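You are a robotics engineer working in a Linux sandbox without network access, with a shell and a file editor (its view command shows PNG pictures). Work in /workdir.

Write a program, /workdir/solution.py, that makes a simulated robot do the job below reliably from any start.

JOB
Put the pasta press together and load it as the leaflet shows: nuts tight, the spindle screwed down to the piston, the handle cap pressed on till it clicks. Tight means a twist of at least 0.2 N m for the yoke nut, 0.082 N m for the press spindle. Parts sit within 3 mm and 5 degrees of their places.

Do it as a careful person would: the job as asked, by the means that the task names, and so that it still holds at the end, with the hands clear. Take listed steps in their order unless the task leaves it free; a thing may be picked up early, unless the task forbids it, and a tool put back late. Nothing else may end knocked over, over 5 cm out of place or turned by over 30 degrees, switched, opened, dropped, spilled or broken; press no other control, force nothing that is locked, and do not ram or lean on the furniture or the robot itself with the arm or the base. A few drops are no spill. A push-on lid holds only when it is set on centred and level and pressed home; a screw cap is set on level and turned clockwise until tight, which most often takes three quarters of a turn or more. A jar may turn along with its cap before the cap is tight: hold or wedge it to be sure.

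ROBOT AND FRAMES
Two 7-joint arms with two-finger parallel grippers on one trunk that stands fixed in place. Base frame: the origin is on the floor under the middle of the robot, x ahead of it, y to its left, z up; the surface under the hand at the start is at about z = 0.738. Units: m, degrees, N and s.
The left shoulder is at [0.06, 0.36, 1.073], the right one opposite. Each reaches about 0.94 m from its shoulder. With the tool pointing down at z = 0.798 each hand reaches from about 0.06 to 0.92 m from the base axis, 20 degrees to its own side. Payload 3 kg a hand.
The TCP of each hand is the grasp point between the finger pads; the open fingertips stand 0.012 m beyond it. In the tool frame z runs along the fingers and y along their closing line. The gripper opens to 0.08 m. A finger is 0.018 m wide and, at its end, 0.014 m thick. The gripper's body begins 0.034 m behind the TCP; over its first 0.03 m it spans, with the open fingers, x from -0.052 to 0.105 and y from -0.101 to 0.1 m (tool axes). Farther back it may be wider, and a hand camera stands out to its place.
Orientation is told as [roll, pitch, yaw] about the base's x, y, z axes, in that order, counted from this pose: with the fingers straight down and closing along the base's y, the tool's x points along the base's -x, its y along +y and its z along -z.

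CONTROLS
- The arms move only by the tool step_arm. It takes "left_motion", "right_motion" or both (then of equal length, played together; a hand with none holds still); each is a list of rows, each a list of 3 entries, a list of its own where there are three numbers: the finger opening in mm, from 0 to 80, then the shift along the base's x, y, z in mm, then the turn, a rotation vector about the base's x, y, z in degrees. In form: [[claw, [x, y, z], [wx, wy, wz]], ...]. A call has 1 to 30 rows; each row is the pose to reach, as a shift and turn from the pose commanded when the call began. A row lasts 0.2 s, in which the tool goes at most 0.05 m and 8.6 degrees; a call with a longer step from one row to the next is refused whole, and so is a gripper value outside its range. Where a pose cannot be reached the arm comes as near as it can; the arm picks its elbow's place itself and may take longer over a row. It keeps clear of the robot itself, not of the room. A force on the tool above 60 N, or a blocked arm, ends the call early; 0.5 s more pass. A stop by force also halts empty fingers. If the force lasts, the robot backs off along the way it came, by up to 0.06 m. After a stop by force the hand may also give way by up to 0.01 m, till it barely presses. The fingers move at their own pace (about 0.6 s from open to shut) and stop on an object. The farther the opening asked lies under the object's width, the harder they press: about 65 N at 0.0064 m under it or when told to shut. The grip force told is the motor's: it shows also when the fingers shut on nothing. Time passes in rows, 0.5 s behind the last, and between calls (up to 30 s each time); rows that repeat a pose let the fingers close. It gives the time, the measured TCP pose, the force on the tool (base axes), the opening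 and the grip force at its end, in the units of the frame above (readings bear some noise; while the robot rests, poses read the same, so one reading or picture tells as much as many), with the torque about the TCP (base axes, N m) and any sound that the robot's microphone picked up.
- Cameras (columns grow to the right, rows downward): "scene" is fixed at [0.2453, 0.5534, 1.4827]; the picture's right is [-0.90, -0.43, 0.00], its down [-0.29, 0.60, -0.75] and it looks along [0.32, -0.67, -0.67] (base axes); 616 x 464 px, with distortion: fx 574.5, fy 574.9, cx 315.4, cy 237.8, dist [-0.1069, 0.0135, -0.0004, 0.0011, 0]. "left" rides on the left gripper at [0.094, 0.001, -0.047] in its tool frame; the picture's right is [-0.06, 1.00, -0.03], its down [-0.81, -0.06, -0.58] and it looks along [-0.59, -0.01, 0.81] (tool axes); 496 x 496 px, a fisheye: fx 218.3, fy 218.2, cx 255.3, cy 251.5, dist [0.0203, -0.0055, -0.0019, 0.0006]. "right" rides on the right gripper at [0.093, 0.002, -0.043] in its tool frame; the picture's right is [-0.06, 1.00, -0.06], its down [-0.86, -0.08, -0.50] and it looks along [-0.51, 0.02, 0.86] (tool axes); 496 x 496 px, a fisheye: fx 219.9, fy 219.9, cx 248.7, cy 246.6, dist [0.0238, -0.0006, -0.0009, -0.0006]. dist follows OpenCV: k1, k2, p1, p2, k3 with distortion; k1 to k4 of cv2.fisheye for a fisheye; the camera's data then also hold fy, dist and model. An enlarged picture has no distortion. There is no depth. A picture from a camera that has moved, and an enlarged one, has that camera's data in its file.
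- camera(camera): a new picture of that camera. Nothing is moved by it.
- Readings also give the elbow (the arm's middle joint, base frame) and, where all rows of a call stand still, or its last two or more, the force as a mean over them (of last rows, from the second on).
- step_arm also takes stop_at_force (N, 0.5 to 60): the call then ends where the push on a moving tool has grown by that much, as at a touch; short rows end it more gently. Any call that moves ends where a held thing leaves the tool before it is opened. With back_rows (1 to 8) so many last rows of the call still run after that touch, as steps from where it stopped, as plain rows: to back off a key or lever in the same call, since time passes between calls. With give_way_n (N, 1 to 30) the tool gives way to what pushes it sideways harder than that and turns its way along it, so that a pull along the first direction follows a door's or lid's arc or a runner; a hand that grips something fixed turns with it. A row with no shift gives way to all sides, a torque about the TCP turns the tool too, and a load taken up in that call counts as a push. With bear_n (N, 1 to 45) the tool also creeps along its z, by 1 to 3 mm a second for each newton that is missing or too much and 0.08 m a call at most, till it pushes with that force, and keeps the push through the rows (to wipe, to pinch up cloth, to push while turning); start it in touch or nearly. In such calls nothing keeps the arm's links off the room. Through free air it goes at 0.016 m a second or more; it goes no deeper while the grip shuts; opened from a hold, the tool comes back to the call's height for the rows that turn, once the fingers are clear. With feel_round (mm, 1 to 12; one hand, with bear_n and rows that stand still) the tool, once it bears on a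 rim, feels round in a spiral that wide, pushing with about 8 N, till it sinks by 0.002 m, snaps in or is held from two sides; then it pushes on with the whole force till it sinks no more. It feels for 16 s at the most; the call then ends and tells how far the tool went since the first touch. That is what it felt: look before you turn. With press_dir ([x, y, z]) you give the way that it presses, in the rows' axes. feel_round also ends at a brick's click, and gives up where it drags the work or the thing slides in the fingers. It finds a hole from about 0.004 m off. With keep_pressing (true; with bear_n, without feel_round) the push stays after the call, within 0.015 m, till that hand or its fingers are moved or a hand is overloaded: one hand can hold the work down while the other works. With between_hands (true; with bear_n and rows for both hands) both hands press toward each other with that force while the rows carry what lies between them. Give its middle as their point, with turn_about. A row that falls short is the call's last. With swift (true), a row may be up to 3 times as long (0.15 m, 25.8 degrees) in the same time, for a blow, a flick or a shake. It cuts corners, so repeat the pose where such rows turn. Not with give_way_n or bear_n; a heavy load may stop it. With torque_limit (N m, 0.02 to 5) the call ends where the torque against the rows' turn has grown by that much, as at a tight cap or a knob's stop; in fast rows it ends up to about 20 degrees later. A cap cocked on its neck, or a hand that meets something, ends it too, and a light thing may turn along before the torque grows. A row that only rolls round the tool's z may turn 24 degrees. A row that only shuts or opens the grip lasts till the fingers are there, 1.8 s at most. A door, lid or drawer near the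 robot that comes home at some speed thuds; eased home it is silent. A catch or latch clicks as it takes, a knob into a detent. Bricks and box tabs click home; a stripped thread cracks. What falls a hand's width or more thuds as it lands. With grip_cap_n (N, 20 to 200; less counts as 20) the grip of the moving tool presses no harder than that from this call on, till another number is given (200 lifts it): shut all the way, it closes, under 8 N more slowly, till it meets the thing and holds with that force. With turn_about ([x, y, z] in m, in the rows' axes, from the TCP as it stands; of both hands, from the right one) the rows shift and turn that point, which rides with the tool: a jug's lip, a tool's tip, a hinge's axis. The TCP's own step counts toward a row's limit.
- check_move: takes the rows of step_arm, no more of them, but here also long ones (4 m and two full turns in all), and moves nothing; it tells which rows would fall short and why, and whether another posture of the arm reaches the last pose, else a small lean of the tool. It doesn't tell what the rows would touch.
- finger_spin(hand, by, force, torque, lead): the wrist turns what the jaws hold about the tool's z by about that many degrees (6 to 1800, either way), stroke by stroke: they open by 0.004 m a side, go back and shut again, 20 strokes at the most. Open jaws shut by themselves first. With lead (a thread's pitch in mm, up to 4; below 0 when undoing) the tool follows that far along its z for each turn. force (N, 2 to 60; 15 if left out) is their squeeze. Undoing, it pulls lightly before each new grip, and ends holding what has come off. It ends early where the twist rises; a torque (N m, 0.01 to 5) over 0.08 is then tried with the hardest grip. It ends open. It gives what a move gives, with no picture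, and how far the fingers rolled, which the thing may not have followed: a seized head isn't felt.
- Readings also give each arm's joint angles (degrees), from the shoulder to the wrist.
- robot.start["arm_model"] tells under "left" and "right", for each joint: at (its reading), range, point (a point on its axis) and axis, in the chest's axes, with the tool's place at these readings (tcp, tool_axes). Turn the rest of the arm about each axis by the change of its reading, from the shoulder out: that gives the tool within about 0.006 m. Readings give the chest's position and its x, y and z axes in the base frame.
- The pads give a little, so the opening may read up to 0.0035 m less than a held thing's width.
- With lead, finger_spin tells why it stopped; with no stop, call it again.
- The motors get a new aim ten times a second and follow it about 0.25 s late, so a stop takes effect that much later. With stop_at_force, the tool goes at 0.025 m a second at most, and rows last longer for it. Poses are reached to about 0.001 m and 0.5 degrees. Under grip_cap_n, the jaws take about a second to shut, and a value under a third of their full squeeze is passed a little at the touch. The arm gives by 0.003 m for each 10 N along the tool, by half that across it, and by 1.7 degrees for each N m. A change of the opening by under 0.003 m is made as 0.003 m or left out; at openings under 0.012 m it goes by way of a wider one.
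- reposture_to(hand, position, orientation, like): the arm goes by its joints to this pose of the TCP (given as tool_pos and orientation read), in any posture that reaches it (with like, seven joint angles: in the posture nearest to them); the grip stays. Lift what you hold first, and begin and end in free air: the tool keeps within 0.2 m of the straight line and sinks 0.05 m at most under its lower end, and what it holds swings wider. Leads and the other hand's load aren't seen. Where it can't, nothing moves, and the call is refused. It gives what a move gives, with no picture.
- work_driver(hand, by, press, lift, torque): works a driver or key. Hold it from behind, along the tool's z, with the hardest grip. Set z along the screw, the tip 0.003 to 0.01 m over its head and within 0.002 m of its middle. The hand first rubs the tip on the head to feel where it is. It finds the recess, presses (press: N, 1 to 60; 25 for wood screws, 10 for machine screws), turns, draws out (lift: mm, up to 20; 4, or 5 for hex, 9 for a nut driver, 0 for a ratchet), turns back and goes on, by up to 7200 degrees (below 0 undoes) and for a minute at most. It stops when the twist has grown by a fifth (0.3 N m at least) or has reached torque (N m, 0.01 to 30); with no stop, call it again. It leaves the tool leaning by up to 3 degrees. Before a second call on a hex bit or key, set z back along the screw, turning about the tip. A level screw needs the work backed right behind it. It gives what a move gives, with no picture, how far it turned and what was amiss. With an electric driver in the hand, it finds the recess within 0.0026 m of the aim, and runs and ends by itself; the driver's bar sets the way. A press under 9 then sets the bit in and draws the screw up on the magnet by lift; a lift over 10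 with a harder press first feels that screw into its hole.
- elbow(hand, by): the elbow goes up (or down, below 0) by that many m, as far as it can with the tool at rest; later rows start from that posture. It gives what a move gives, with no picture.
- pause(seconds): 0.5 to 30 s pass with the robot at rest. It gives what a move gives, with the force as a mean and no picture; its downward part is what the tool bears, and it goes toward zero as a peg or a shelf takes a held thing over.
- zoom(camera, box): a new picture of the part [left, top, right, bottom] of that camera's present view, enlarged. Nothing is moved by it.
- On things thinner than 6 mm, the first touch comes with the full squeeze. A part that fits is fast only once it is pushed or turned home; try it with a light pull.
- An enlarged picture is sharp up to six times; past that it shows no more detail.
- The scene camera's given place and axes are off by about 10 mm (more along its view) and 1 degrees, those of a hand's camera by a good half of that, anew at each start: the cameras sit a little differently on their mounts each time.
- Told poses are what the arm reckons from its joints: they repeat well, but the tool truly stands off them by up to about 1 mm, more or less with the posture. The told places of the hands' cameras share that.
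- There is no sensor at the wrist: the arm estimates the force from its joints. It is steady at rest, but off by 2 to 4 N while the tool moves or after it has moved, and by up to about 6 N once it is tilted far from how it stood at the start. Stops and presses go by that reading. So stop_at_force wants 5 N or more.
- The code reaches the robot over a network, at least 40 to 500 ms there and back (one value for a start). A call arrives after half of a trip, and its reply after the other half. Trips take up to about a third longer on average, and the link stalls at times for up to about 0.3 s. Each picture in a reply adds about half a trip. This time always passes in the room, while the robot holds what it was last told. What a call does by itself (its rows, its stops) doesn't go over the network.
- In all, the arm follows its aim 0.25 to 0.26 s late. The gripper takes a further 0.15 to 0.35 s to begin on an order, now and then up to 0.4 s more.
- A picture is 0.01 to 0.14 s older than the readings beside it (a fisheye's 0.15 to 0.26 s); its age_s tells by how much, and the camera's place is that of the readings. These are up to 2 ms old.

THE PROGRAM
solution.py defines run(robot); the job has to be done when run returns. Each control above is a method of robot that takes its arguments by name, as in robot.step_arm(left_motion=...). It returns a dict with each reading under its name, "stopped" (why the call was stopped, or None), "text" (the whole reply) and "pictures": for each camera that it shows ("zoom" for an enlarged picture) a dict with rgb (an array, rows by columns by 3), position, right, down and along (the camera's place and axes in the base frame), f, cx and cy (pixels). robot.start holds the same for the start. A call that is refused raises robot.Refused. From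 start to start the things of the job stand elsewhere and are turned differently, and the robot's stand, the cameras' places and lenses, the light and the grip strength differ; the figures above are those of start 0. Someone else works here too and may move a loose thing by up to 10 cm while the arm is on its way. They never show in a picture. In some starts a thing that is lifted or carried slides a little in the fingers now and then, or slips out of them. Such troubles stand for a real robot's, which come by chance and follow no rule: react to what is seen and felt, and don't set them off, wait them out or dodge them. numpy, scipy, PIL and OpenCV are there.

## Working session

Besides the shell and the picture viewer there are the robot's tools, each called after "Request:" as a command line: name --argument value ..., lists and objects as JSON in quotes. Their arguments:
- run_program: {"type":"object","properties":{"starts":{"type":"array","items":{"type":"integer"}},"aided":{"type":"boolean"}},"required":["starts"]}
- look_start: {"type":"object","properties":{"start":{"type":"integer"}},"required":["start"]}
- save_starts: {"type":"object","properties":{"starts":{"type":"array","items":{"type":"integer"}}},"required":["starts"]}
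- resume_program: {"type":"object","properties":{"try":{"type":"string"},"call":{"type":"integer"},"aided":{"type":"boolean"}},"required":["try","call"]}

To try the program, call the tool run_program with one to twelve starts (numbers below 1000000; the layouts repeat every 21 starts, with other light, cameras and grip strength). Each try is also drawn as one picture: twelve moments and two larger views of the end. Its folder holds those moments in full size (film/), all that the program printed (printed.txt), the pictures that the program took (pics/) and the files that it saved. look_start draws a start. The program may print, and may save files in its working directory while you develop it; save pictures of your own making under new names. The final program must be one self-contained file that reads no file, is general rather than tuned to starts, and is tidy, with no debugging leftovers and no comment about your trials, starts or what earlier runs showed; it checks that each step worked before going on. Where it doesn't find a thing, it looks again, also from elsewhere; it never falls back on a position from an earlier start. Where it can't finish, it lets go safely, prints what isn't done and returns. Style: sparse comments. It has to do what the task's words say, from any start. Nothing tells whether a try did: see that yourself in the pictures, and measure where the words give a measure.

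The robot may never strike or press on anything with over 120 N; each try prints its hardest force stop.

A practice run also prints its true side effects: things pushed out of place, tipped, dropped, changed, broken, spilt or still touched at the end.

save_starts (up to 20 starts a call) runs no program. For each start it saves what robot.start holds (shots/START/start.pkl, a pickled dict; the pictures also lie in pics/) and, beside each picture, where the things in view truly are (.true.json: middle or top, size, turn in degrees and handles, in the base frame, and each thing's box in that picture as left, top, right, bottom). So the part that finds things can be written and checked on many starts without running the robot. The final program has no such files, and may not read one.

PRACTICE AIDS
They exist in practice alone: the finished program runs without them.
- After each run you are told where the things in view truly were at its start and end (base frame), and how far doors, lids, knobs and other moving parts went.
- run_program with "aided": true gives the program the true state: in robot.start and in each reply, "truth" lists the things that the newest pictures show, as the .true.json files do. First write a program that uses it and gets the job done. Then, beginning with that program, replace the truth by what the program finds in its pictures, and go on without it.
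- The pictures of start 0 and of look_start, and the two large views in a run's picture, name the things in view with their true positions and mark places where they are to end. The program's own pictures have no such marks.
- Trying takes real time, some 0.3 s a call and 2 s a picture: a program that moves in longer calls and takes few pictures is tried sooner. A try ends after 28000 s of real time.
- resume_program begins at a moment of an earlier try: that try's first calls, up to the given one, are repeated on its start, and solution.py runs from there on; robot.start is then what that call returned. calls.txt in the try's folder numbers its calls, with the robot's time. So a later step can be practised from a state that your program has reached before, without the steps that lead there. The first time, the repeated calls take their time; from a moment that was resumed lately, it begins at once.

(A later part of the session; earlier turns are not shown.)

View /workdir/tmp/m0.png

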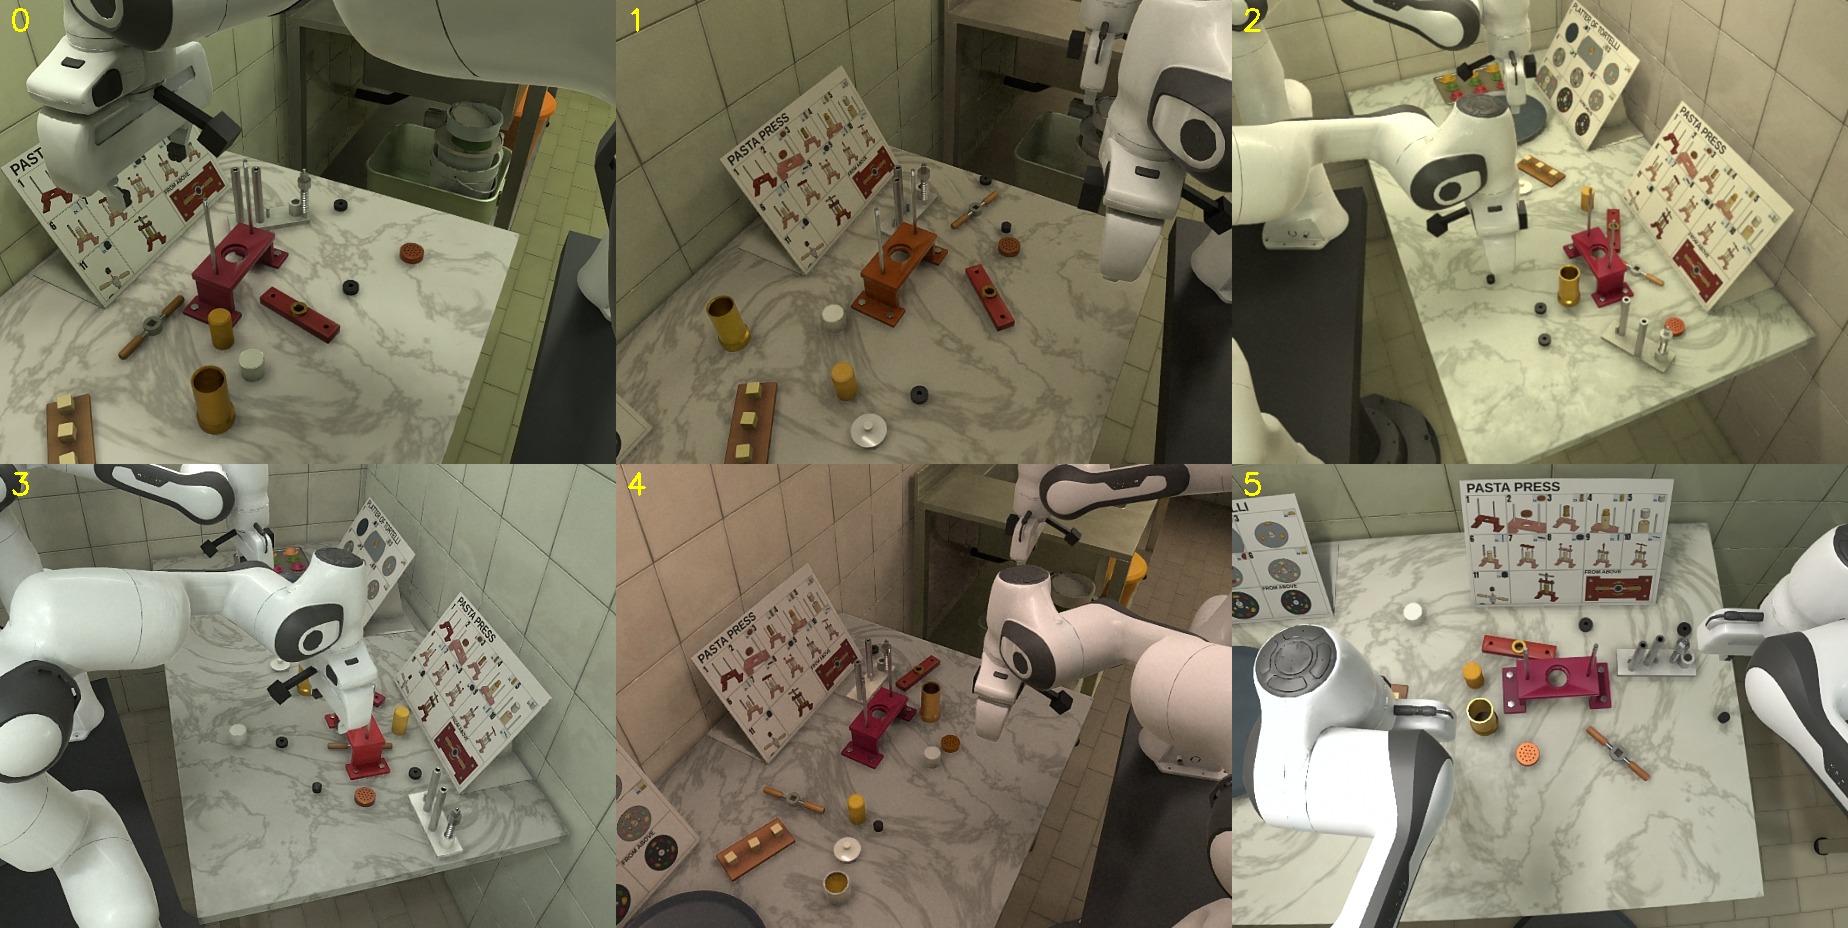

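View /workdir/tmp/m1.png

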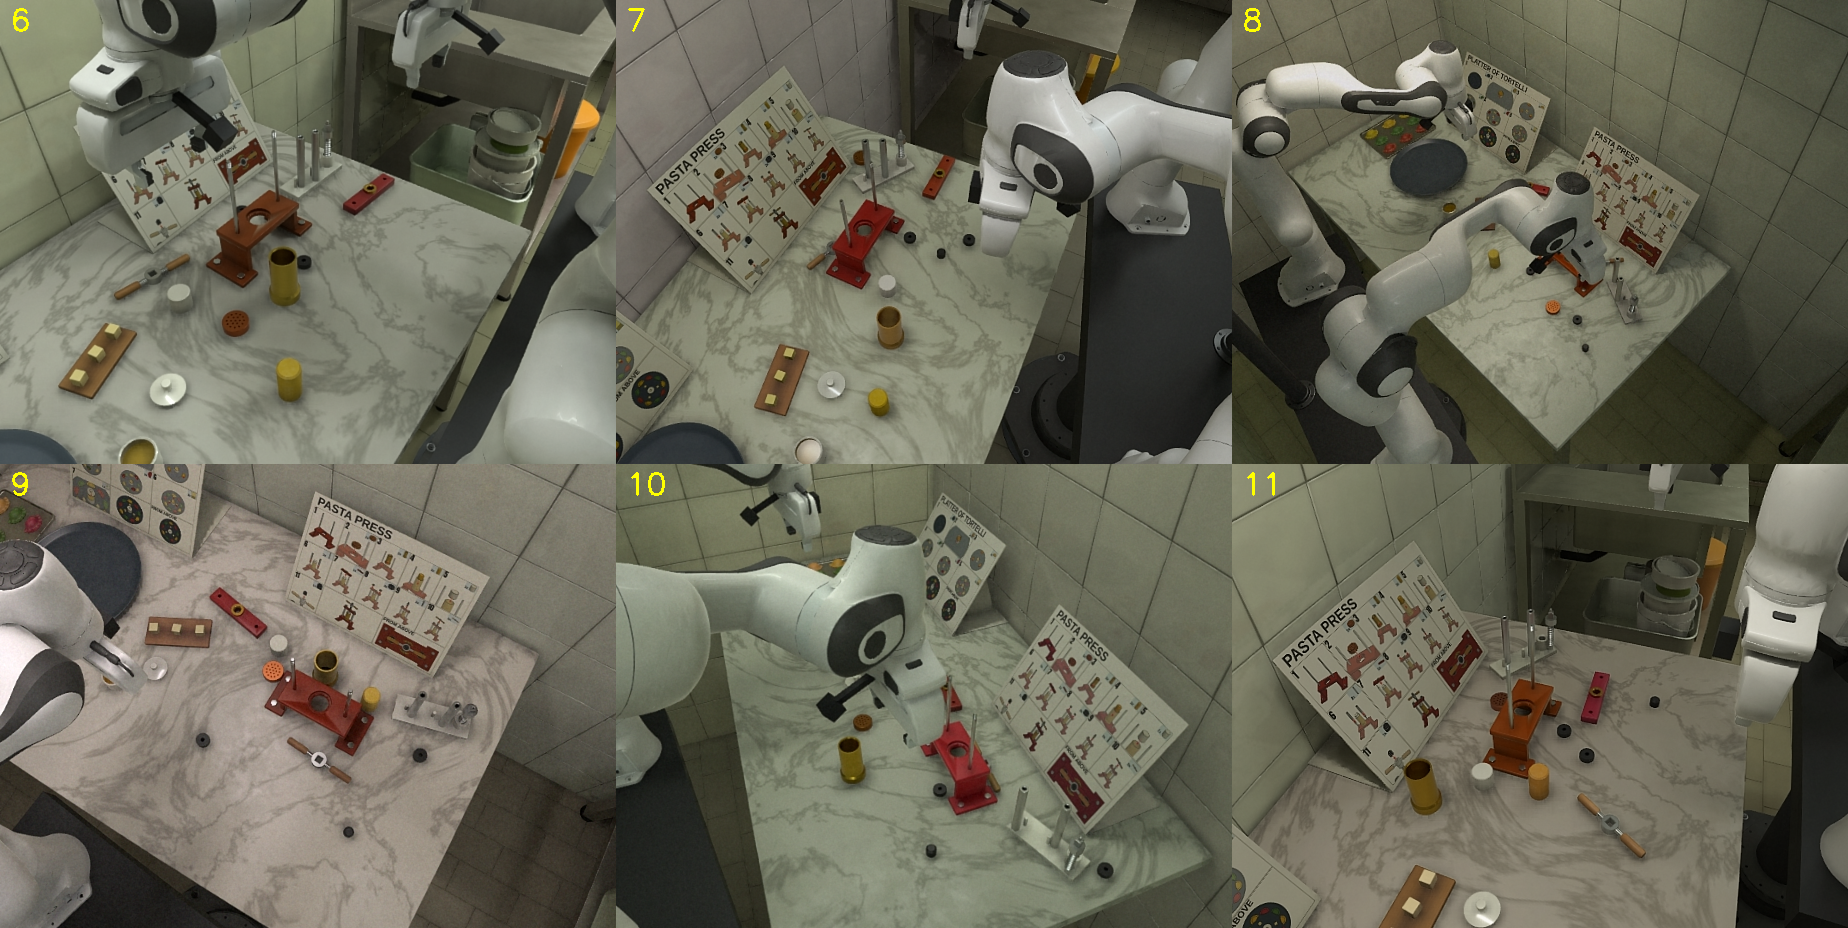

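View /workdir/tmp/m2.png

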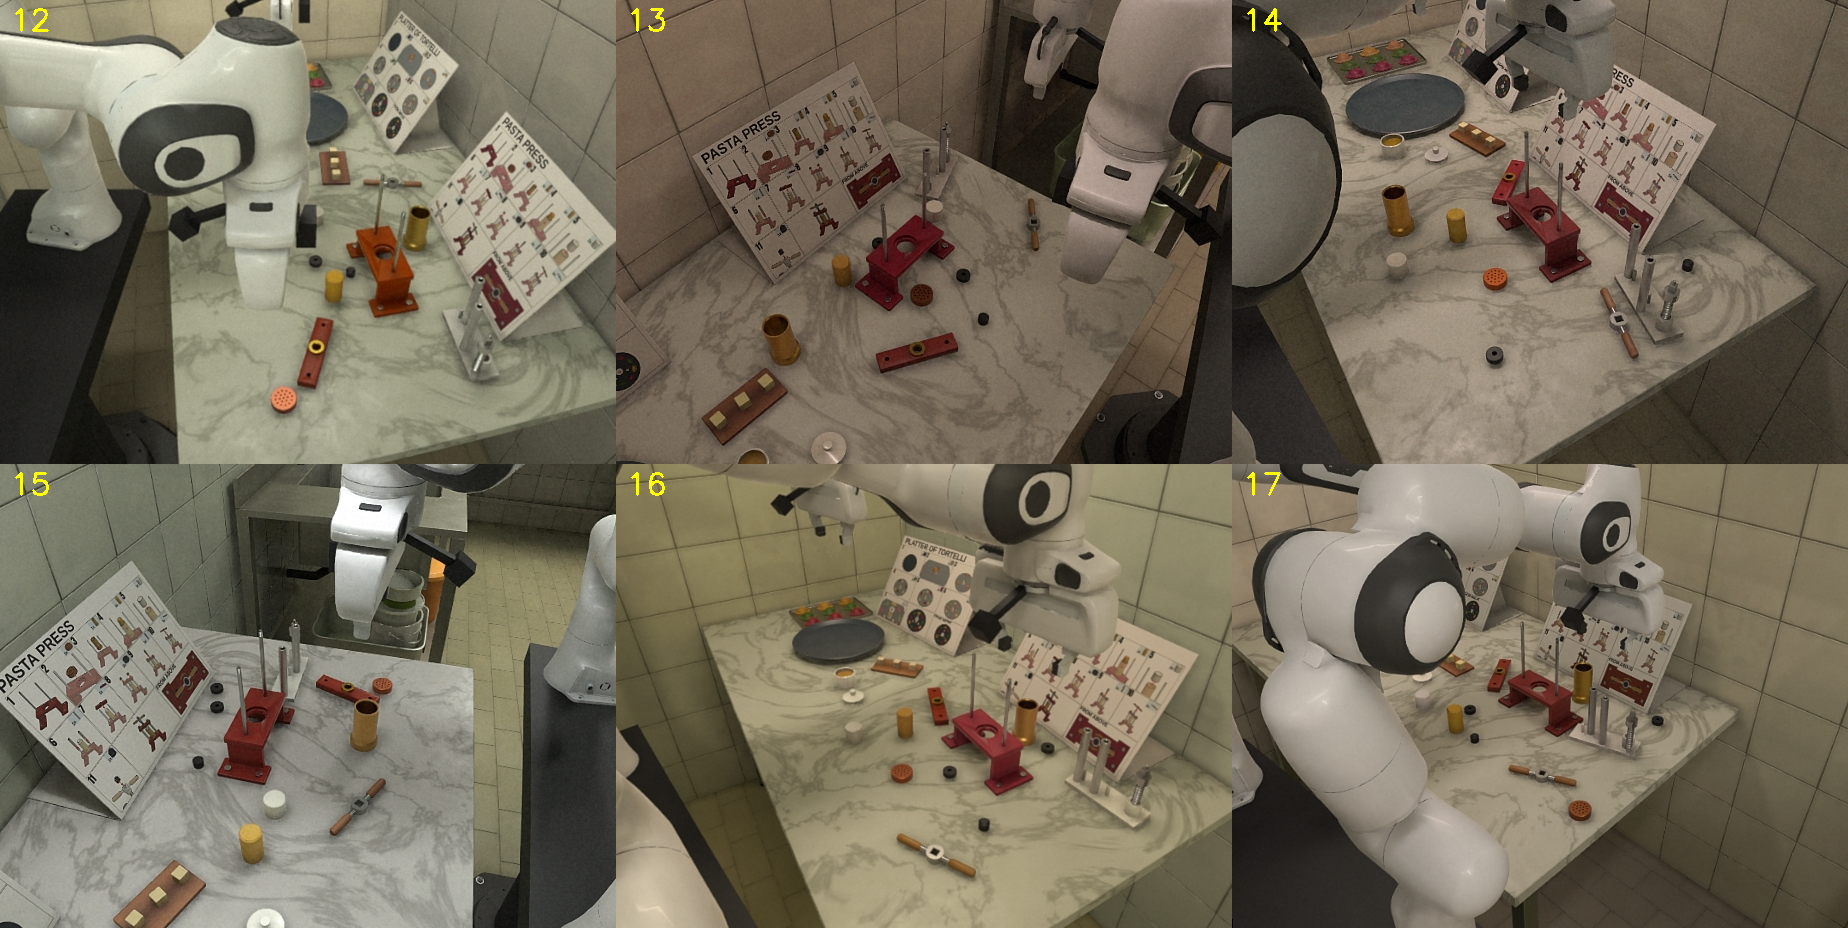

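View /workdir/tmp/m3.png

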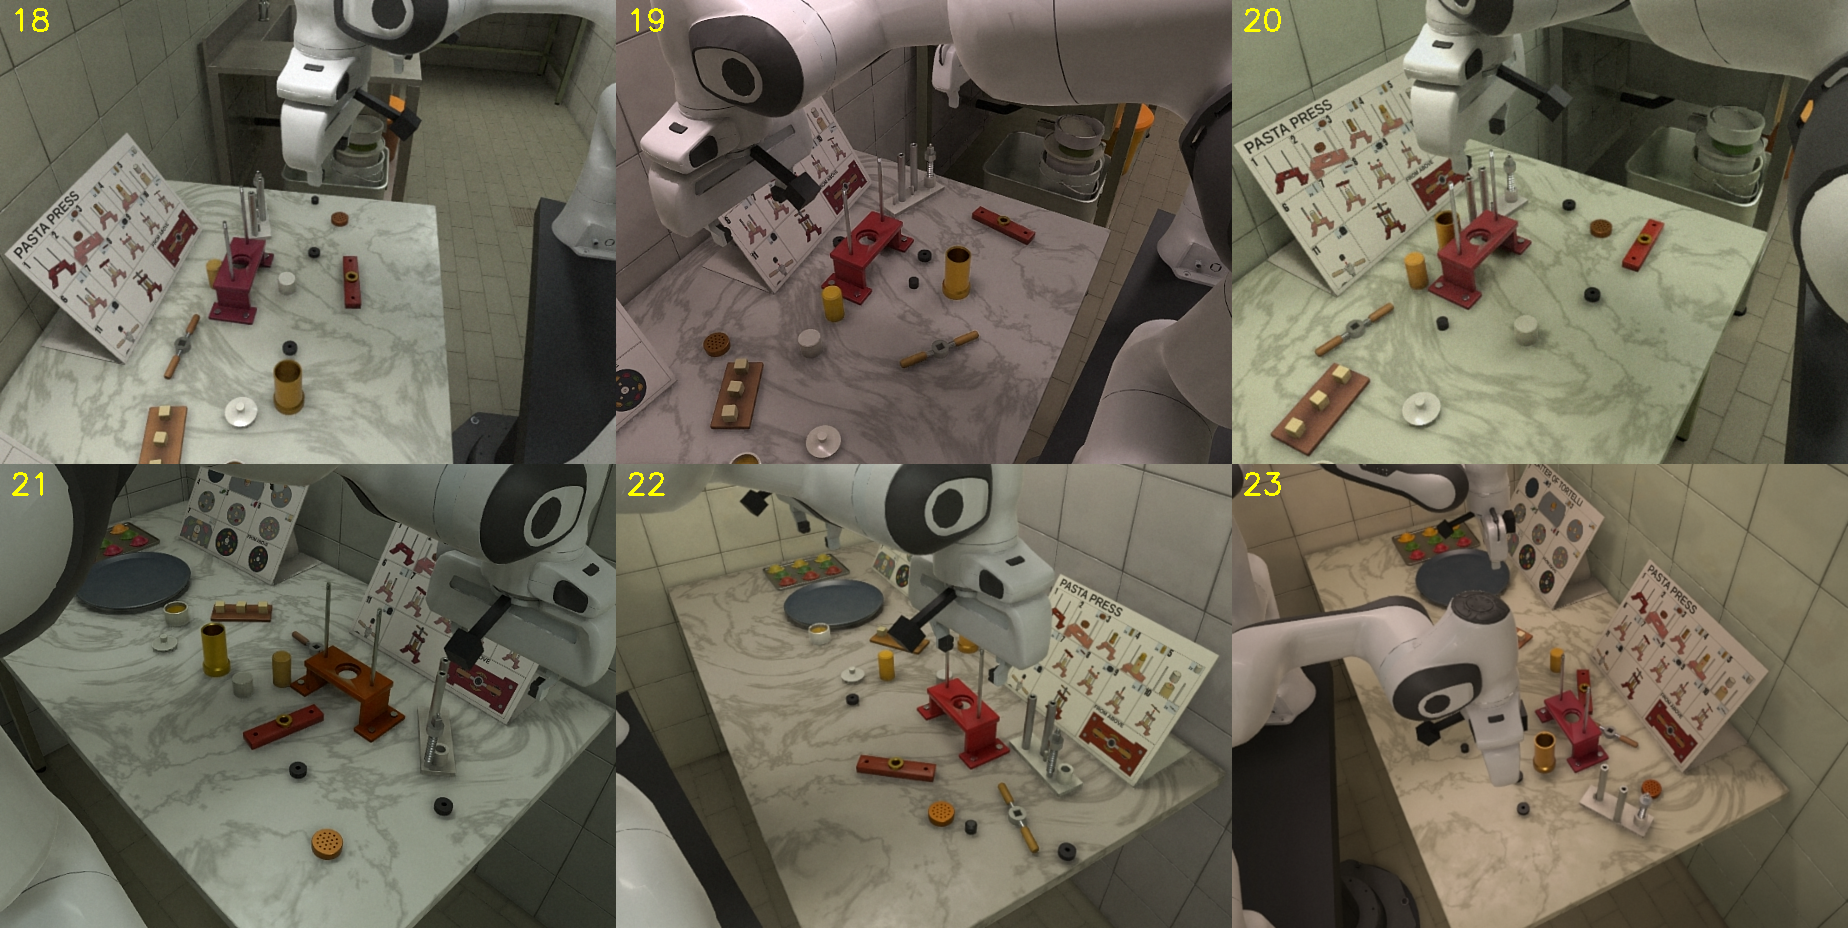

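```bash
cd /workdir && cat > solution.py <<'E'
import json
def run(robot):
    print(json.dumps(robot.start.get('truth')))
    for box in [(225,10,445,150),(228,28,330,105),(335,28,440,105),(228,90,335,145),(335,80,440,145),(260,170,385,260),(380,160,470,225),(225,190,330,305),(345,255,425,320),(240,165,330,200)]:
        r=robot.zoom(camera='scene',box=list(box))
        print(r['text'][:300])
        print({k:(v if k!='rgb' else v.shape) for k,v in r['pictures']['zoom'].items()})
    print(json.dumps(r.get('truth')))
E
```

```text
(no output)
```

Request:
run_program --starts '[5]' --aided true

```text
start 5: the program ran to its end; ended at 1 s after 10 calls; force stops 0; side effects: none; picture: runs/003_start5/film.png
truly, at the start (base frame, m): bronze die middle [0.565, 0.15, 0.739], turned -96.0 degrees; press barrel middle [0.628, 0.238, 0.779], turned -11.0 degrees; roll of stiff dough middle [0.715, 0.262, 0.765], turned -151.0 degrees; press piston middle [0.852, 0.395, 0.749], turned 54.0 degrees; press pillar middle [0.748, -0.057, 0.806], turned -134.0 degrees; press pillar middle [0.761, -0.09, 0.806], turned -18.0 degrees; press yoke middle [0.783, 0.174, 0.743], turned -98.0 degrees; press handle middle [0.571, -0.027, 0.739], turned -130.0 degrees; yoke nut middle [0.841, 0.037, 0.739], turned 82.0 degrees; yoke nut middle [0.838, -0.171, 0.739], turned 42.0 degrees; press spindle middle [0.765, -0.141, 0.802], turned -44.0 degrees; handle cap middle [0.648, -0.245, 0.741], turned -119.0 degrees; peg board middle [0.762, -0.109, 0.751], turned -89.0 degrees; sauce pot lid middle [0.554, 0.443, 0.745], turned -68.0 degrees; hard cheese cube middle [0.669, 0.419, 0.751], turned -92.0 degrees; sauce pot middle [0.54, 0.528, 0.752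], turned -110.0 degrees
truly, at the end (base frame, m): bronze die middle [0.565, 0.15, 0.739], turned -96.0 degrees; press barrel middle [0.628, 0.238, 0.779], turned -11.0 degrees; roll of stiff dough middle [0.715, 0.262, 0.765], turned -151.0 degrees; press piston middle [0.852, 0.395, 0.749], turned 54.0 degrees; press pillar middle [0.748, -0.057, 0.806], turned -134.0 degrees; press pillar middle [0.761, -0.09, 0.806], turned -18.0 degrees; press yoke middle [0.783, 0.174, 0.743], turned -98.0 degrees; press handle middle [0.571, -0.027, 0.739], turned -130.0 degrees; yoke nut middle [0.841, 0.037, 0.739], turned 82.0 degrees; yoke nut middle [0.838, -0.171, 0.739], turned 42.0 degrees; press spindle middle [0.765, -0.141, 0.802], turned -44.0 degrees; handle cap middle [0.648, -0.245, 0.741], turned -119.0 degrees; peg board middle [0.762, -0.109, 0.751], turned -89.0 degrees; sauce pot lid middle [0.554, 0.443, 0.745], turned -68.0 degrees; hard cheese cube middle [0.669, 0.419, 0.751], turned -92.0 degrees; sauce pot middle [0.54, 0.528, 0.752], turned -110.0 degrees
9, -0.9999,  0.    ]), 'down': array([-0.9669, -0.0154, -0.2546]), 'along': array([ 0.2546,  0.004 , -0.967 ]), 'f': 3826.9, 'cx': 463.3, 'cy': 665.7, 'age_s': 0.029, 'rgb': (462, 616, 3)}
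[{"name": "bronze die", "centre": [0.565, 0.15, 0.739], "size": [0.046, 0.046, 0.015], "yaw": -96.0, "tilt": 0, "foot_top_z": [0.731, 0.746]}, {"name": "press barrel", "centre": [0.628, 0.238, 0.779], "size": [0.056, 0.056, 0.097], "yaw": -11.0, "tilt": 0, "foot_top_z": [0.731, 0.827]}, {"name": "roll of stiff dough", "centre": [0.715, 0.262, 0.765], "size": [0.037, 0.037, 0.068], "yaw": -151.0, "tilt": 0, "foot_top_z": [0.731, 0.798]}, {"name": "press piston", "centre": [0.852, 0.395, 0.749], "size": [0.04, 0.04, 0.037], "yaw": 54.0, "tilt": 0, "foot_top_z": [0.731, 0.768]}, {"name": "press pillar", "centre": [0.748, -0.057, 0.806], "size": [0.017, 0.017, 0.127], "yaw": -134.0, "tilt": 0, "foot_top_z": [0.742, 0.87]}, {"name": "press pillar", "centre": [0.761, -0.09, 0.806], "size": [0.017, 0.017, 0.127], "yaw": -18.0, "tilt": 0, "foot_top_z": [0.742, 0.87]}, {"name": "press yoke", "centre": [0.783, 0.174, 0.743], "size": [0.151, 0.035, 0.025], "yaw": -98.0, "tilt": 0, "foot_top_z": [0.731, 0.756]}, {"name": "press handle", "centre": [0.571, -0.027, 0.739], "size": [0.155, 0.024, 0.015], "yaw": -130.0, "tilt": 0, "foot_top_z": [0.731, 0.746]}, {"name": "yoke nut", "centre": [0.841, 0.037, 0.739], "size": [0.029, 0.029, 0.015], "yaw": 82.0, "tilt": 0, "foot_top_z": [0.731, 0.746]}, {"name": "yoke nut", "centre": [0.838, -0.171, 0.739], "size": [0.029, 0.029, 0.015], "yaw": 42.0, "tilt": 0, "foot_top_z": [0.731, 0.746]}, {"name": "press spindle", "centre": [0.765, -0.141, 0.802], "size": [0.027, 0.027, 0.119], "yaw": -44.0, "tilt": 0, "foot_top_z": [0.742, 0.861]}, {"name": "handle cap", "centre": [0.648, -0.245, 0.741], "size": [0.021, 0.021, 0.019], "yaw": -119.0, "tilt": 0, "foot_top_z": [0.731, 0.75]}, {"name": "peg board", "centre": [0.762, -0.109, 0.751], "size": [0.164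, 0.058, 0.041], "yaw": -89.0, "tilt": 0, "foot_top_z": [0.731, 0.771]}, {"name": "sauce pot lid", "centre": [0.554, 0.443, 0.745], "size": [0.056, 0.056, 0.028], "yaw": -68.0, "tilt": 0, "foot_top_z": [0.731, 0.759]}, {"name": "hard cheese cube", "centre": [0.669, 0.419, 0.751], "size": [0.02, 0.02, 0.02], "yaw": -92.0, "tilt": 0, "foot_top_z": [0.74, 0.761]}, {"name": "sauce pot", "centre": [0.54, 0.528, 0.752], "size": [0.057, 0.057, 0.041], "yaw": -110.0, "tilt": 0, "foot_top_z": [0.731, 0.772]}]
```

```bash
cd /workdir && ls -R runs/003_start5 | head -60; cat runs/003_start5/calls.txt; python3 -c "
import cv2,glob,numpy as np
f=sorted(glob.glob('runs/003_start5/pics/*zoom*.png'))
ims=[cv2.imread(x) for x in f]
print([i.shape for i in ims])
ims=[cv2.resize(i,(616,462)) for i in ims]
cv2.imwrite('tmp/a.png',np.vstack([np.hstack(ims[1:3]),np.hstack(ims[3:5])]))
cv2.imwrite('tmp/b.png',np.vstack([np.hstack(ims[5:8]),np.hstack(ims[8:10]+ims[:1])]))
"
```

```text
runs/003_start5:
calls.txt
film
film.png
pics
printed.txt
solution.py

runs/003_start5/film:
00_0s.png
01_0s.png
02_0s.png
03_0s.png
04_0s.png
05_0s.png
06_1s.png
07_1s.png
08_1s.png
09_1s.png
10_1s.png
11_1s.png

runs/003_start5/pics:
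000_left.json
000_left.png
000_right.json
000_right.png
000_scene.json
000_scene.png
001_zoom.json
001_zoom.png
002_zoom.json
002_zoom.png
003_zoom.json
003_zoom.png
004_zoom.json
004_zoom.png
005_zoom.json
005_zoom.png
006_zoom.json
006_zoom.png
007_zoom.json
007_zoom.png
008_zoom.json
008_zoom.png
009_zoom.json
009_zoom.png
010_zoom.json
010_zoom.png
1 0.1 s zoom
2 0.2 s zoom
3 0.3 s zoom
4 0.4 s zoom
5 0.5 s zoom
6 0.7 s zoom
7 0.8 s zoom
8 0.9 s zoom
9 1.0 s zoom
10 1.1 s zoom
[(462, 616, 3), (462, 616, 3), (462, 616, 3), (462, 616, 3), (462, 616, 3), (462, 616, 3), (462, 616, 3), (462, 616, 3), (462, 616, 3), (462, 616, 3)]
```

View /workdir/tmp/a.png

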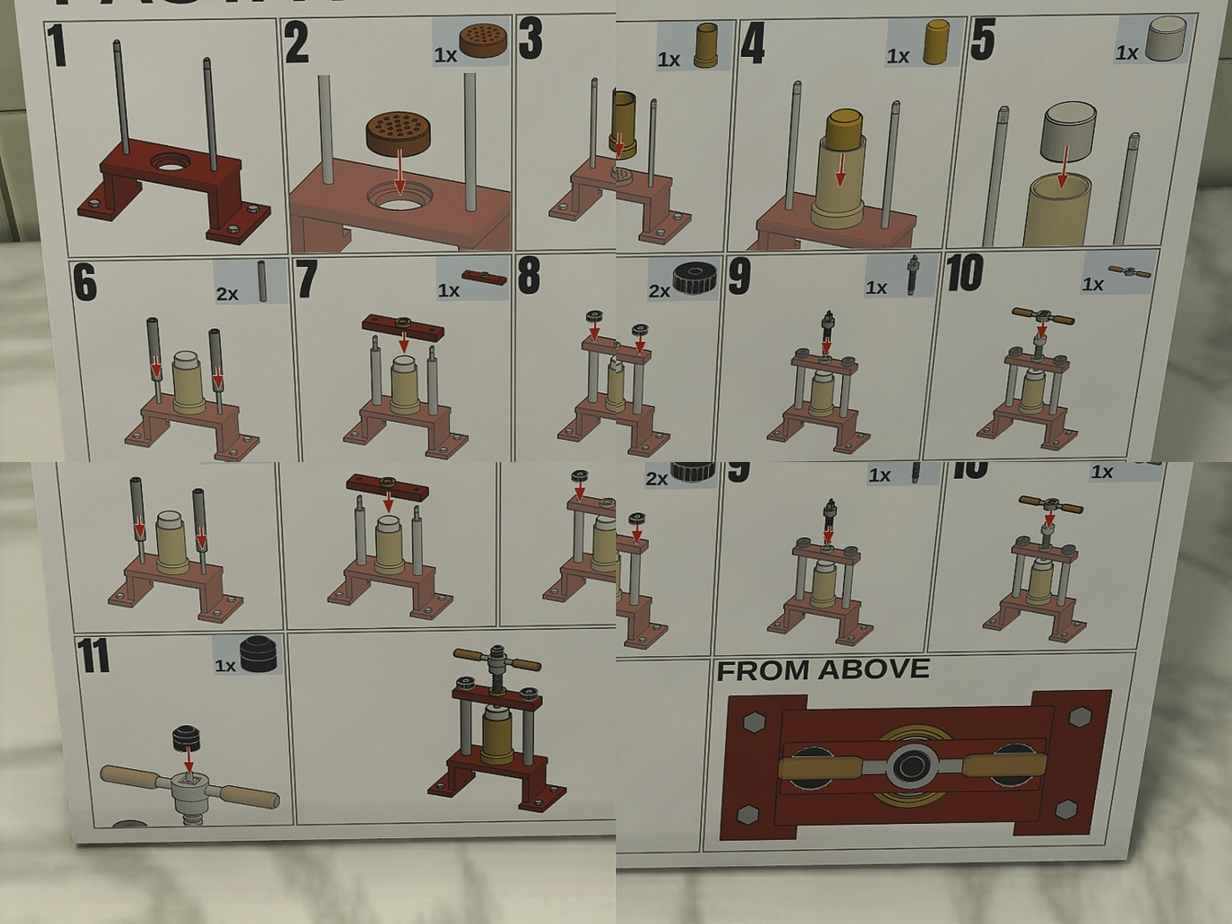

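View /workdir/tmp/b.png

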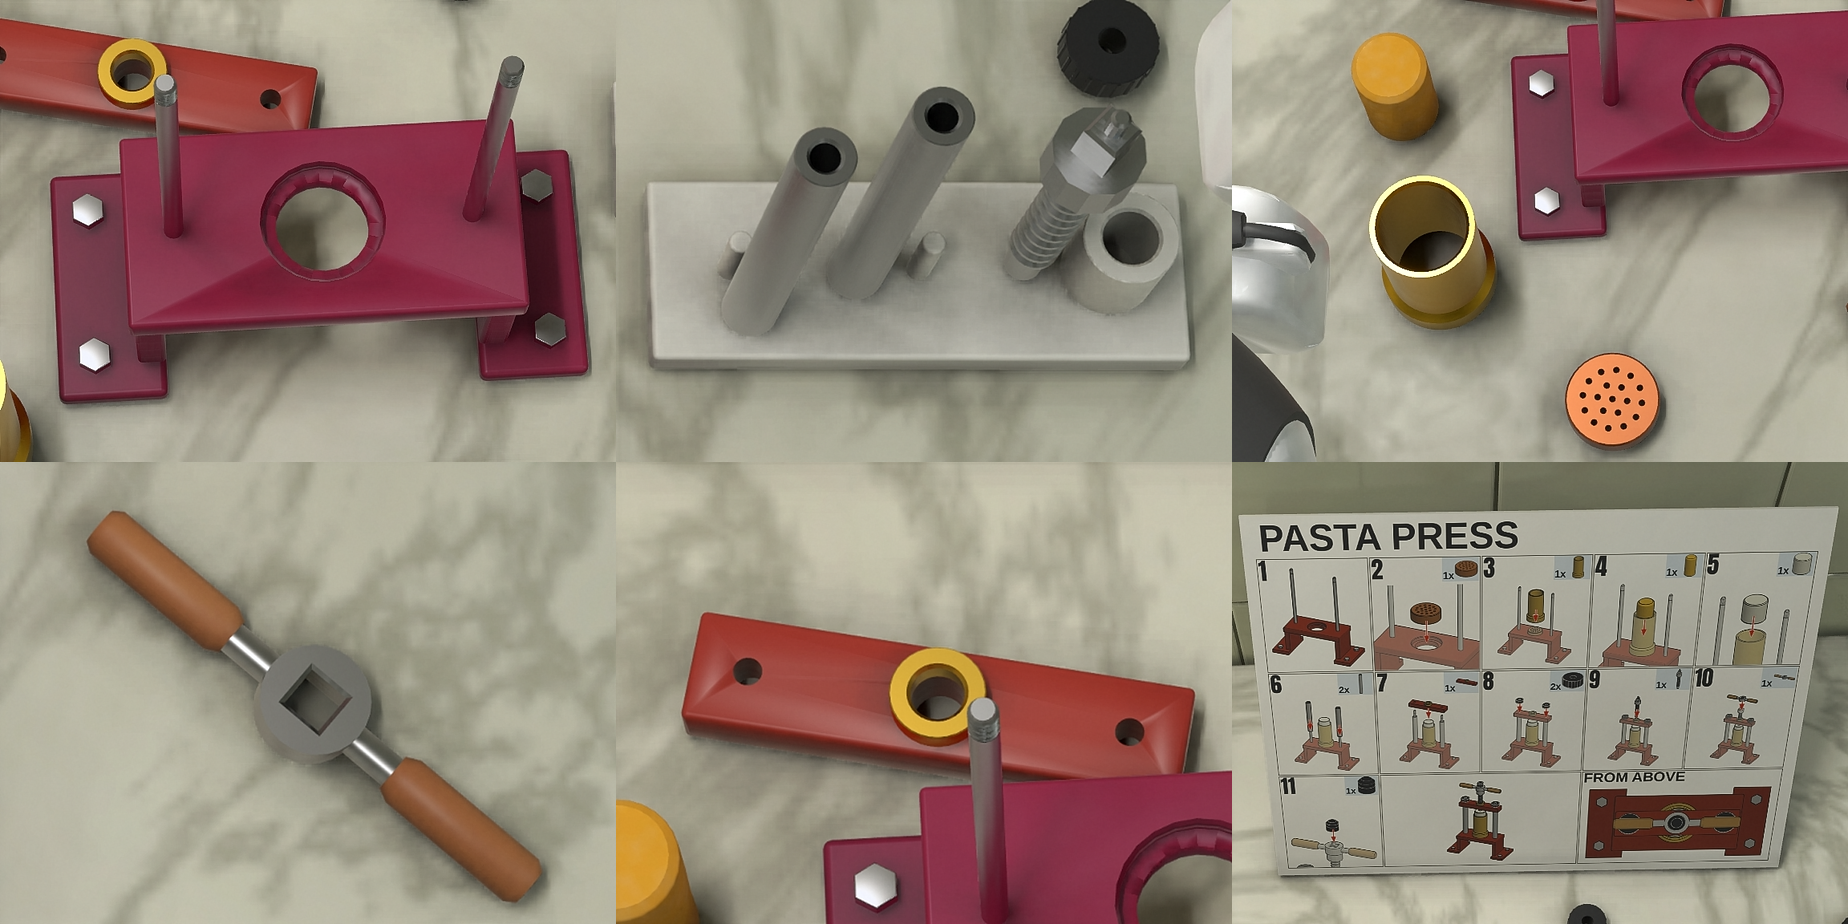

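```bash
cd /workdir && cat > tmp/tr.py <<'E'
import json,glob,pickle,os
import numpy as np
def truth(s):
    th={}
    for c in ['scene','left','right']:
        for t in json.load(open(f'/workdir/shots/{s}/pics/000_{c}.true.json'))['things']:
            th[(t['name'],tuple(t['centre']))]=t
    return list(th.values())
def start(s): return pickle.load(open(f'/workdir/shots/{s}/start.pkl','rb'))
def all_starts(): return sorted(int(x) for x in os.listdir('/workdir/shots'))
E
python3 - <<'E'
import sys; sys.path.insert(0,'/workdir/tmp')
from tr import *
from collections import defaultdict
D=defaultdict(list)
for s in all_starts():
    T=truth(s); d=start(s)
    for t in T: D[t['name']].append(t['size']+[t['tilt']]+t['centre'][:2])
    g=lambda n:[t for t in T if t['name']==n]
    if s<24: print(s,'tab',g('press yoke')[0]['foot_top_z'][0],'yoke',g('press yoke')[0]['size'][0],'han',g('press handle')[0]['size'][0],'pil',g('press pillar')[0]['size'][2],d['left_tool_pos'],d['left_orientation'],d['right_tool_pos'],d['right_orientation'],d['chest position'][2])
for k,v in D.items():
    v=np.array(v); print(k,len(v),v.min(0),v.max(0))
E
```

```text
0 tab 0.738 yoke 0.15 han 0.154 pil 0.127 [0.6038, 0.18, 1.1657] [0.0, -0.1, 0.0] [0.525, -0.3831, 1.1544] [0.0, 0.0, 0.0] 1.0731
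1 tab 0.738 yoke 0.15 han 0.154 pil 0.127 [0.3338, 0.0369, 1.1158] [0.0, 0.0, 0.0] [0.4057, -0.3551, 1.0978] [0.0, 0.0, 0.0] 1.073
2 tab 0.73 yoke 0.147 han 0.151 pil 0.125 [0.5811, 0.2362, 1.1513] [0.0, 0.0, 0.0] [0.5002, -0.1476, 1.104] [0.0, 0.0, -0.1] 1.073
3 tab 0.743 yoke 0.156 han 0.16 pil 0.132 [0.52, 0.2412, 1.1338] [-0.1, -0.1, 0.2] [0.4818, -0.2335, 1.1148] [0.0, 0.0, -0.1] 1.0731
4 tab 0.738 yoke 0.149 han 0.153 pil 0.126 [0.4086, 0.0409, 1.0938] [0.0, 0.0, -0.1] [0.492, -0.416, 1.1367] [0.0, -0.1, 0.1] 1.0729
5 tab 0.731 yoke 0.151 han 0.155 pil 0.127 [0.5199, 0.3283, 1.1183] [0.0, 0.0, -0.1] [0.6441, -0.1743, 1.1136] [-0.1, 0.1, 0.0] 1.073
6 tab 0.733 yoke 0.154 han 0.158 pil 0.13 [0.5686, 0.3684, 1.0917] [-0.1, 0.1, 0.1] [0.4095, -0.0336, 1.1041] [0.0, 0.0, -0.1] 1.073
7 tab 0.731 yoke 0.153 han 0.157 pil 0.129 [0.4066, 0.0571, 1.0884] [0.0, 0.1, 0.1] [0.531, -0.3787, 1.1283] [-0.1, -0.1, 0.0] 1.0728
8 tab 0.74 yoke 0.148 han 0.151 pil 0.125 [0.5973, 0.2797, 1.1464] [0.0, 0.0, 0.0] [0.5666, -0.3205, 1.1794] [0.0, 0.0, 0.0] 1.0729
9 tab 0.735 yoke 0.156 han 0.16 pil 0.132 [0.4232, 0.3574, 1.1481] [0.0, -0.1, 0.0] [0.4266, -0.5646, 1.0934] [0.0, 0.0, 0.0] 1.0731
10 tab 0.743 yoke 0.148 han 0.152 pil 0.125 [0.5521, 0.3791, 1.1401] [0.0, 0.0, 0.0] [0.4871, -0.1644, 1.0913] [0.0, -0.1, 0.0] 1.0729
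11 tab 0.734 yoke 0.15 han 0.154 pil 0.127 [0.347, 0.4211, 1.0841] [0.0, 0.0, 0.0] [0.5431, -0.0461, 1.1311] [0.0, 0.0, 0.0] 1.0732
12 tab 0.737 yoke 0.147 han 0.15 pil 0.124 [0.5287, 0.451, 1.1441] [-0.1, 0.1, 0.0] [0.534, -0.119, 1.1057] [0.0, 0.0, 0.0] 1.0731
13 tab 0.747 yoke 0.147 han 0.151 pil 0.125 [0.4189, 0.3531, 1.1844] [0.0, 0.0, 0.0] [0.5816, -0.0273, 1.1317] [0.0, 0.0, 0.0] 1.0729
14 tab 0.737 yoke 0.147 han 0.151 pil 0.125 [0.6025, 0.3227, 1.1554] [0.0, 0.0, 0.0] [0.5571, -0.1146, 1.1708] [0.0, -0.1, 0.0] 1.073
15 tab 0.744 yoke 0.152 han 0.156 pil 0.129 [0.4733, 0.2251, 1.1801] [0.0, 0.0, 0.0] [0.5931, -0.2821, 1.111] [0.0, 0.0, 0.0] 1.0729
16 tab 0.738 yoke 0.15 han 0.154 pil 0.127 [0.5723, 0.1319, 1.191] [0.0, -0.1, 0.0] [0.5615, -0.3631, 1.1276] [0.0, 0.0, 0.0] 1.0729
17 tab 0.745 yoke 0.154 han 0.158 pil 0.13 [0.596, 0.2449, 1.1327] [-0.1, -0.1, 0.0] [0.5212, -0.3199, 1.1528] [0.0, 0.0, 0.0] 1.073
18 tab 0.748 yoke 0.148 han 0.152 pil 0.125 [0.5506, 0.2536, 1.1955] [0.0, -0.2, 0.0] [0.5661, -0.2551, 1.154] [0.0, 0.0, 0.0] 1.0729
19 tab 0.744 yoke 0.155 han 0.159 pil 0.131 [0.5437, 0.3978, 1.1613] [0.0, 0.0, -0.1] [0.5267, -0.1047, 1.1174] [0.0, -0.1, 0.0] 1.0731
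20 tab 0.735 yoke 0.145 han 0.149 pil 0.123 [0.6142, 0.0036, 1.1284] [0.0, 0.0, 0.0] [0.3902, -0.4703, 1.1027] [0.0, 0.0, 0.0] 1.073
21 tab 0.738 yoke 0.15 han 0.154 pil 0.127 [0.6541, 0.1206, 1.1339] [0.0, 0.0, 0.0] [0.5517, -0.4105, 1.0861] [0.0, 0.0, 0.0] 1.0729
22 tab 0.738 yoke 0.15 han 0.154 pil 0.127 [0.4849, 0.0199, 1.17] [0.0, 0.0, 0.0] [0.4831, -0.343, 1.1164] [0.0, 0.0, 0.0] 1.0731
23 tab 0.73 yoke 0.147 han 0.151 pil 0.125 [0.6147, 0.2925, 1.14] [0.0, 0.0, -0.1] [0.5132, -0.2198, 1.1323] [0.0, 0.1, 0.0] 1.073
bronze die 40 [ 0.045  0.045  0.015  0.     0.435 -0.355] [0.048 0.048 0.016 0.    0.878 0.399]
press barrel 40 [ 0.054  0.054  0.093  0.     0.457 -0.226] [0.058 0.058 0.1   0.    0.912 0.521]
roll of stiff dough 40 [ 0.035  0.035  0.065  0.     0.391 -0.092] [0.038 0.038 0.07  0.    0.846 0.425]
press piston 40 [ 0.038  0.038  0.035  0.     0.407 -0.085] [0.041 0.041 0.038 0.    0.852 0.442]
press pillar 80 [ 0.017  0.017  0.123  0.     0.666 -0.389] [0.018 0.018 0.132 0.    0.887 0.115]
press yoke 40 [ 0.145  0.033  0.024  0.     0.462 -0.351] [0.156 0.036 0.026 0.    0.819 0.391]
press handle 40 [ 0.149  0.023  0.015  0.     0.404 -0.357] [0.16  0.025 0.016 0.    0.862 0.517]
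yoke nut 79 [ 0.028  0.028  0.015  0.     0.434 -0.463] [0.03  0.03  0.016 0.    0.878 0.326]
press spindle 40 [ 0.026  0.026  0.114  0.     0.667 -0.469] [0.028 0.028 0.123 0.    0.878 0.032]
sauce pot lid 22 [0.056 0.056 0.028 0.    0.523 0.14 ] [0.056 0.056 0.028 0.    0.678 0.518]
handle cap 36 [ 0.02   0.02   0.019  0.     0.467 -0.365] [0.022 0.022 0.02  0.    0.843 0.232]
hard cheese cube 43 [0.019 0.019 0.019 0.    0.597 0.142] [0.021 0.021 0.021 0.    0.817 0.588]
peg board 9 [ 0.161  0.057  0.04   0.     0.704 -0.308] [ 0.17   0.06   0.042  0.     0.762 -0.109]
sauce pot 12 [0.051 0.051 0.038 0.    0.454 0.308] [0.058 0.058 0.044 0.    0.66  0.626]
cheese board 5 [0.133 0.065 0.009 0.    0.684 0.315] [0.151 0.069 0.01  0.    0.75  0.516]
```

```bash
cd /workdir && cat > solution.py <<'E'
import json, time
import numpy as np
from scipy.spatial.transform import Rotation as Rot
R0=np.diag([-1.,1,-1])
def run(robot):
    st=[robot.start]
    def pose(h):
        r=st[0]
        return np.array(r[h+'_tool_pos']), Rot.from_euler('xyz',r[h+'_orientation'],degrees=True).as_matrix()@R0
    def go(h,p,rpy,claw=80):
        R=Rot.from_euler('xyz',rpy,degrees=True).as_matrix()@R0
        p0,Ra=pose(h)
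        d=(np.array(p)-p0)*1000; w=np.degrees(Rot.from_matrix(R@Ra.T).as_rotvec())
        n=max(1,int(np.ceil(max(np.linalg.norm(d)/40,np.linalg.norm(w)/8))))
        rows=[[claw,(d*k/n).tolist(),(w*k/n).tolist()] for k in range(1,n+1)]
        t=time.time()
        r=robot.step_arm(**{h+'_motion':rows}); st[0]=r
        print(h,p,rpy,'->',r[h+'_tool_pos'],r[h+'_orientation'],r[h+'_joint angles'],r[h+'_contact_force'],'rows',n,'clock',r['clock'],'real',round(time.time()-t,2),list(r['pictures']),r['stopped'])
        return r
    r=go('left',[0.55,0.15,1.0],[0,0,0]); print(r['text']); print([k for k in r])
    def z(cam,p,half):
        c=robot.start['pictures'][cam]
        d=np.array(p)-c['position']; u=c['cx']+c['f']*d@c['right']/(d@c['along']); v=c['cy']+c['f']*d@c['down']/(d@c['along'])
        t=time.time()
        r=robot.zoom(camera=cam,box=[int(max(0,u-half*1.33)),int(max(0,v-half)),int(min(616,u+half*1.33)),int(min(464,v+half))]); print('zoom',round(time.time()-t,2),r['text'])
    for rpy in ([0,0,0],[0,0,-50],[0,0,40],[0,0,90],[0,0,130],[0,0,40],[0,-40,0],[0,-40,40]):
        go('left',[0.55,0.15,1.0],rpy,40)
        z('scene',[0.55,0.15,1.06],130)
    go('left',[0.55,0.15,0.95],[0,0,0])
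    t=time.time(); r=robot.camera(camera='left'); print('cam',time.time()-t, r['text'], {k:v for k,v in r['pictures']['left'].items() if k!='rgb'})
    t=time.time(); r=robot.zoom(camera='left',box=[130,200,380,450]); print('cam',time.time()-t, r['text'], {k:v for k,v in r['pictures']['zoom'].items() if k!='rgb'},r['pictures']['zoom']['rgb'].shape)
    t=time.time(); r=robot.zoom(camera='left',box=[210,90,292,172]); print('cam',time.time()-t, r['text'], {k:v for k,v in r['pictures']['zoom'].items() if k!='rgb'},r['pictures']['zoom']['rgb'].shape)
    t=time.time(); r=robot.zoom(camera='left',box=[110,90,392,172]); print('cam',time.time()-t, r['text'], {k:v for k,v in r['pictures']['zoom'].items() if k!='rgb'},r['pictures']['zoom']['rgb'].shape)
    t=time.time(); r=robot.check_move(left_motion=[[80,[100,0,0],[0,0,0]],[80,[400,0,-100],[0,0,0]]]); print(time.time()-t,r)
    t=time.time(); r=robot.check_move(left_motion=[[80,[100,0,0],[0,0,0]],[80,[100,0,0],[0,0,-170]]]); print(time.time()-t,r)
    t=time.time(); r=robot.check_move(left_motion=[[80,[100,0,0],[0,0,0]]]); print(time.time()-t,r)
    t=time.time(); r=robot.pause(seconds=5); print(time.time()-t,r['text'])
E
```

```text
(no output)
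```

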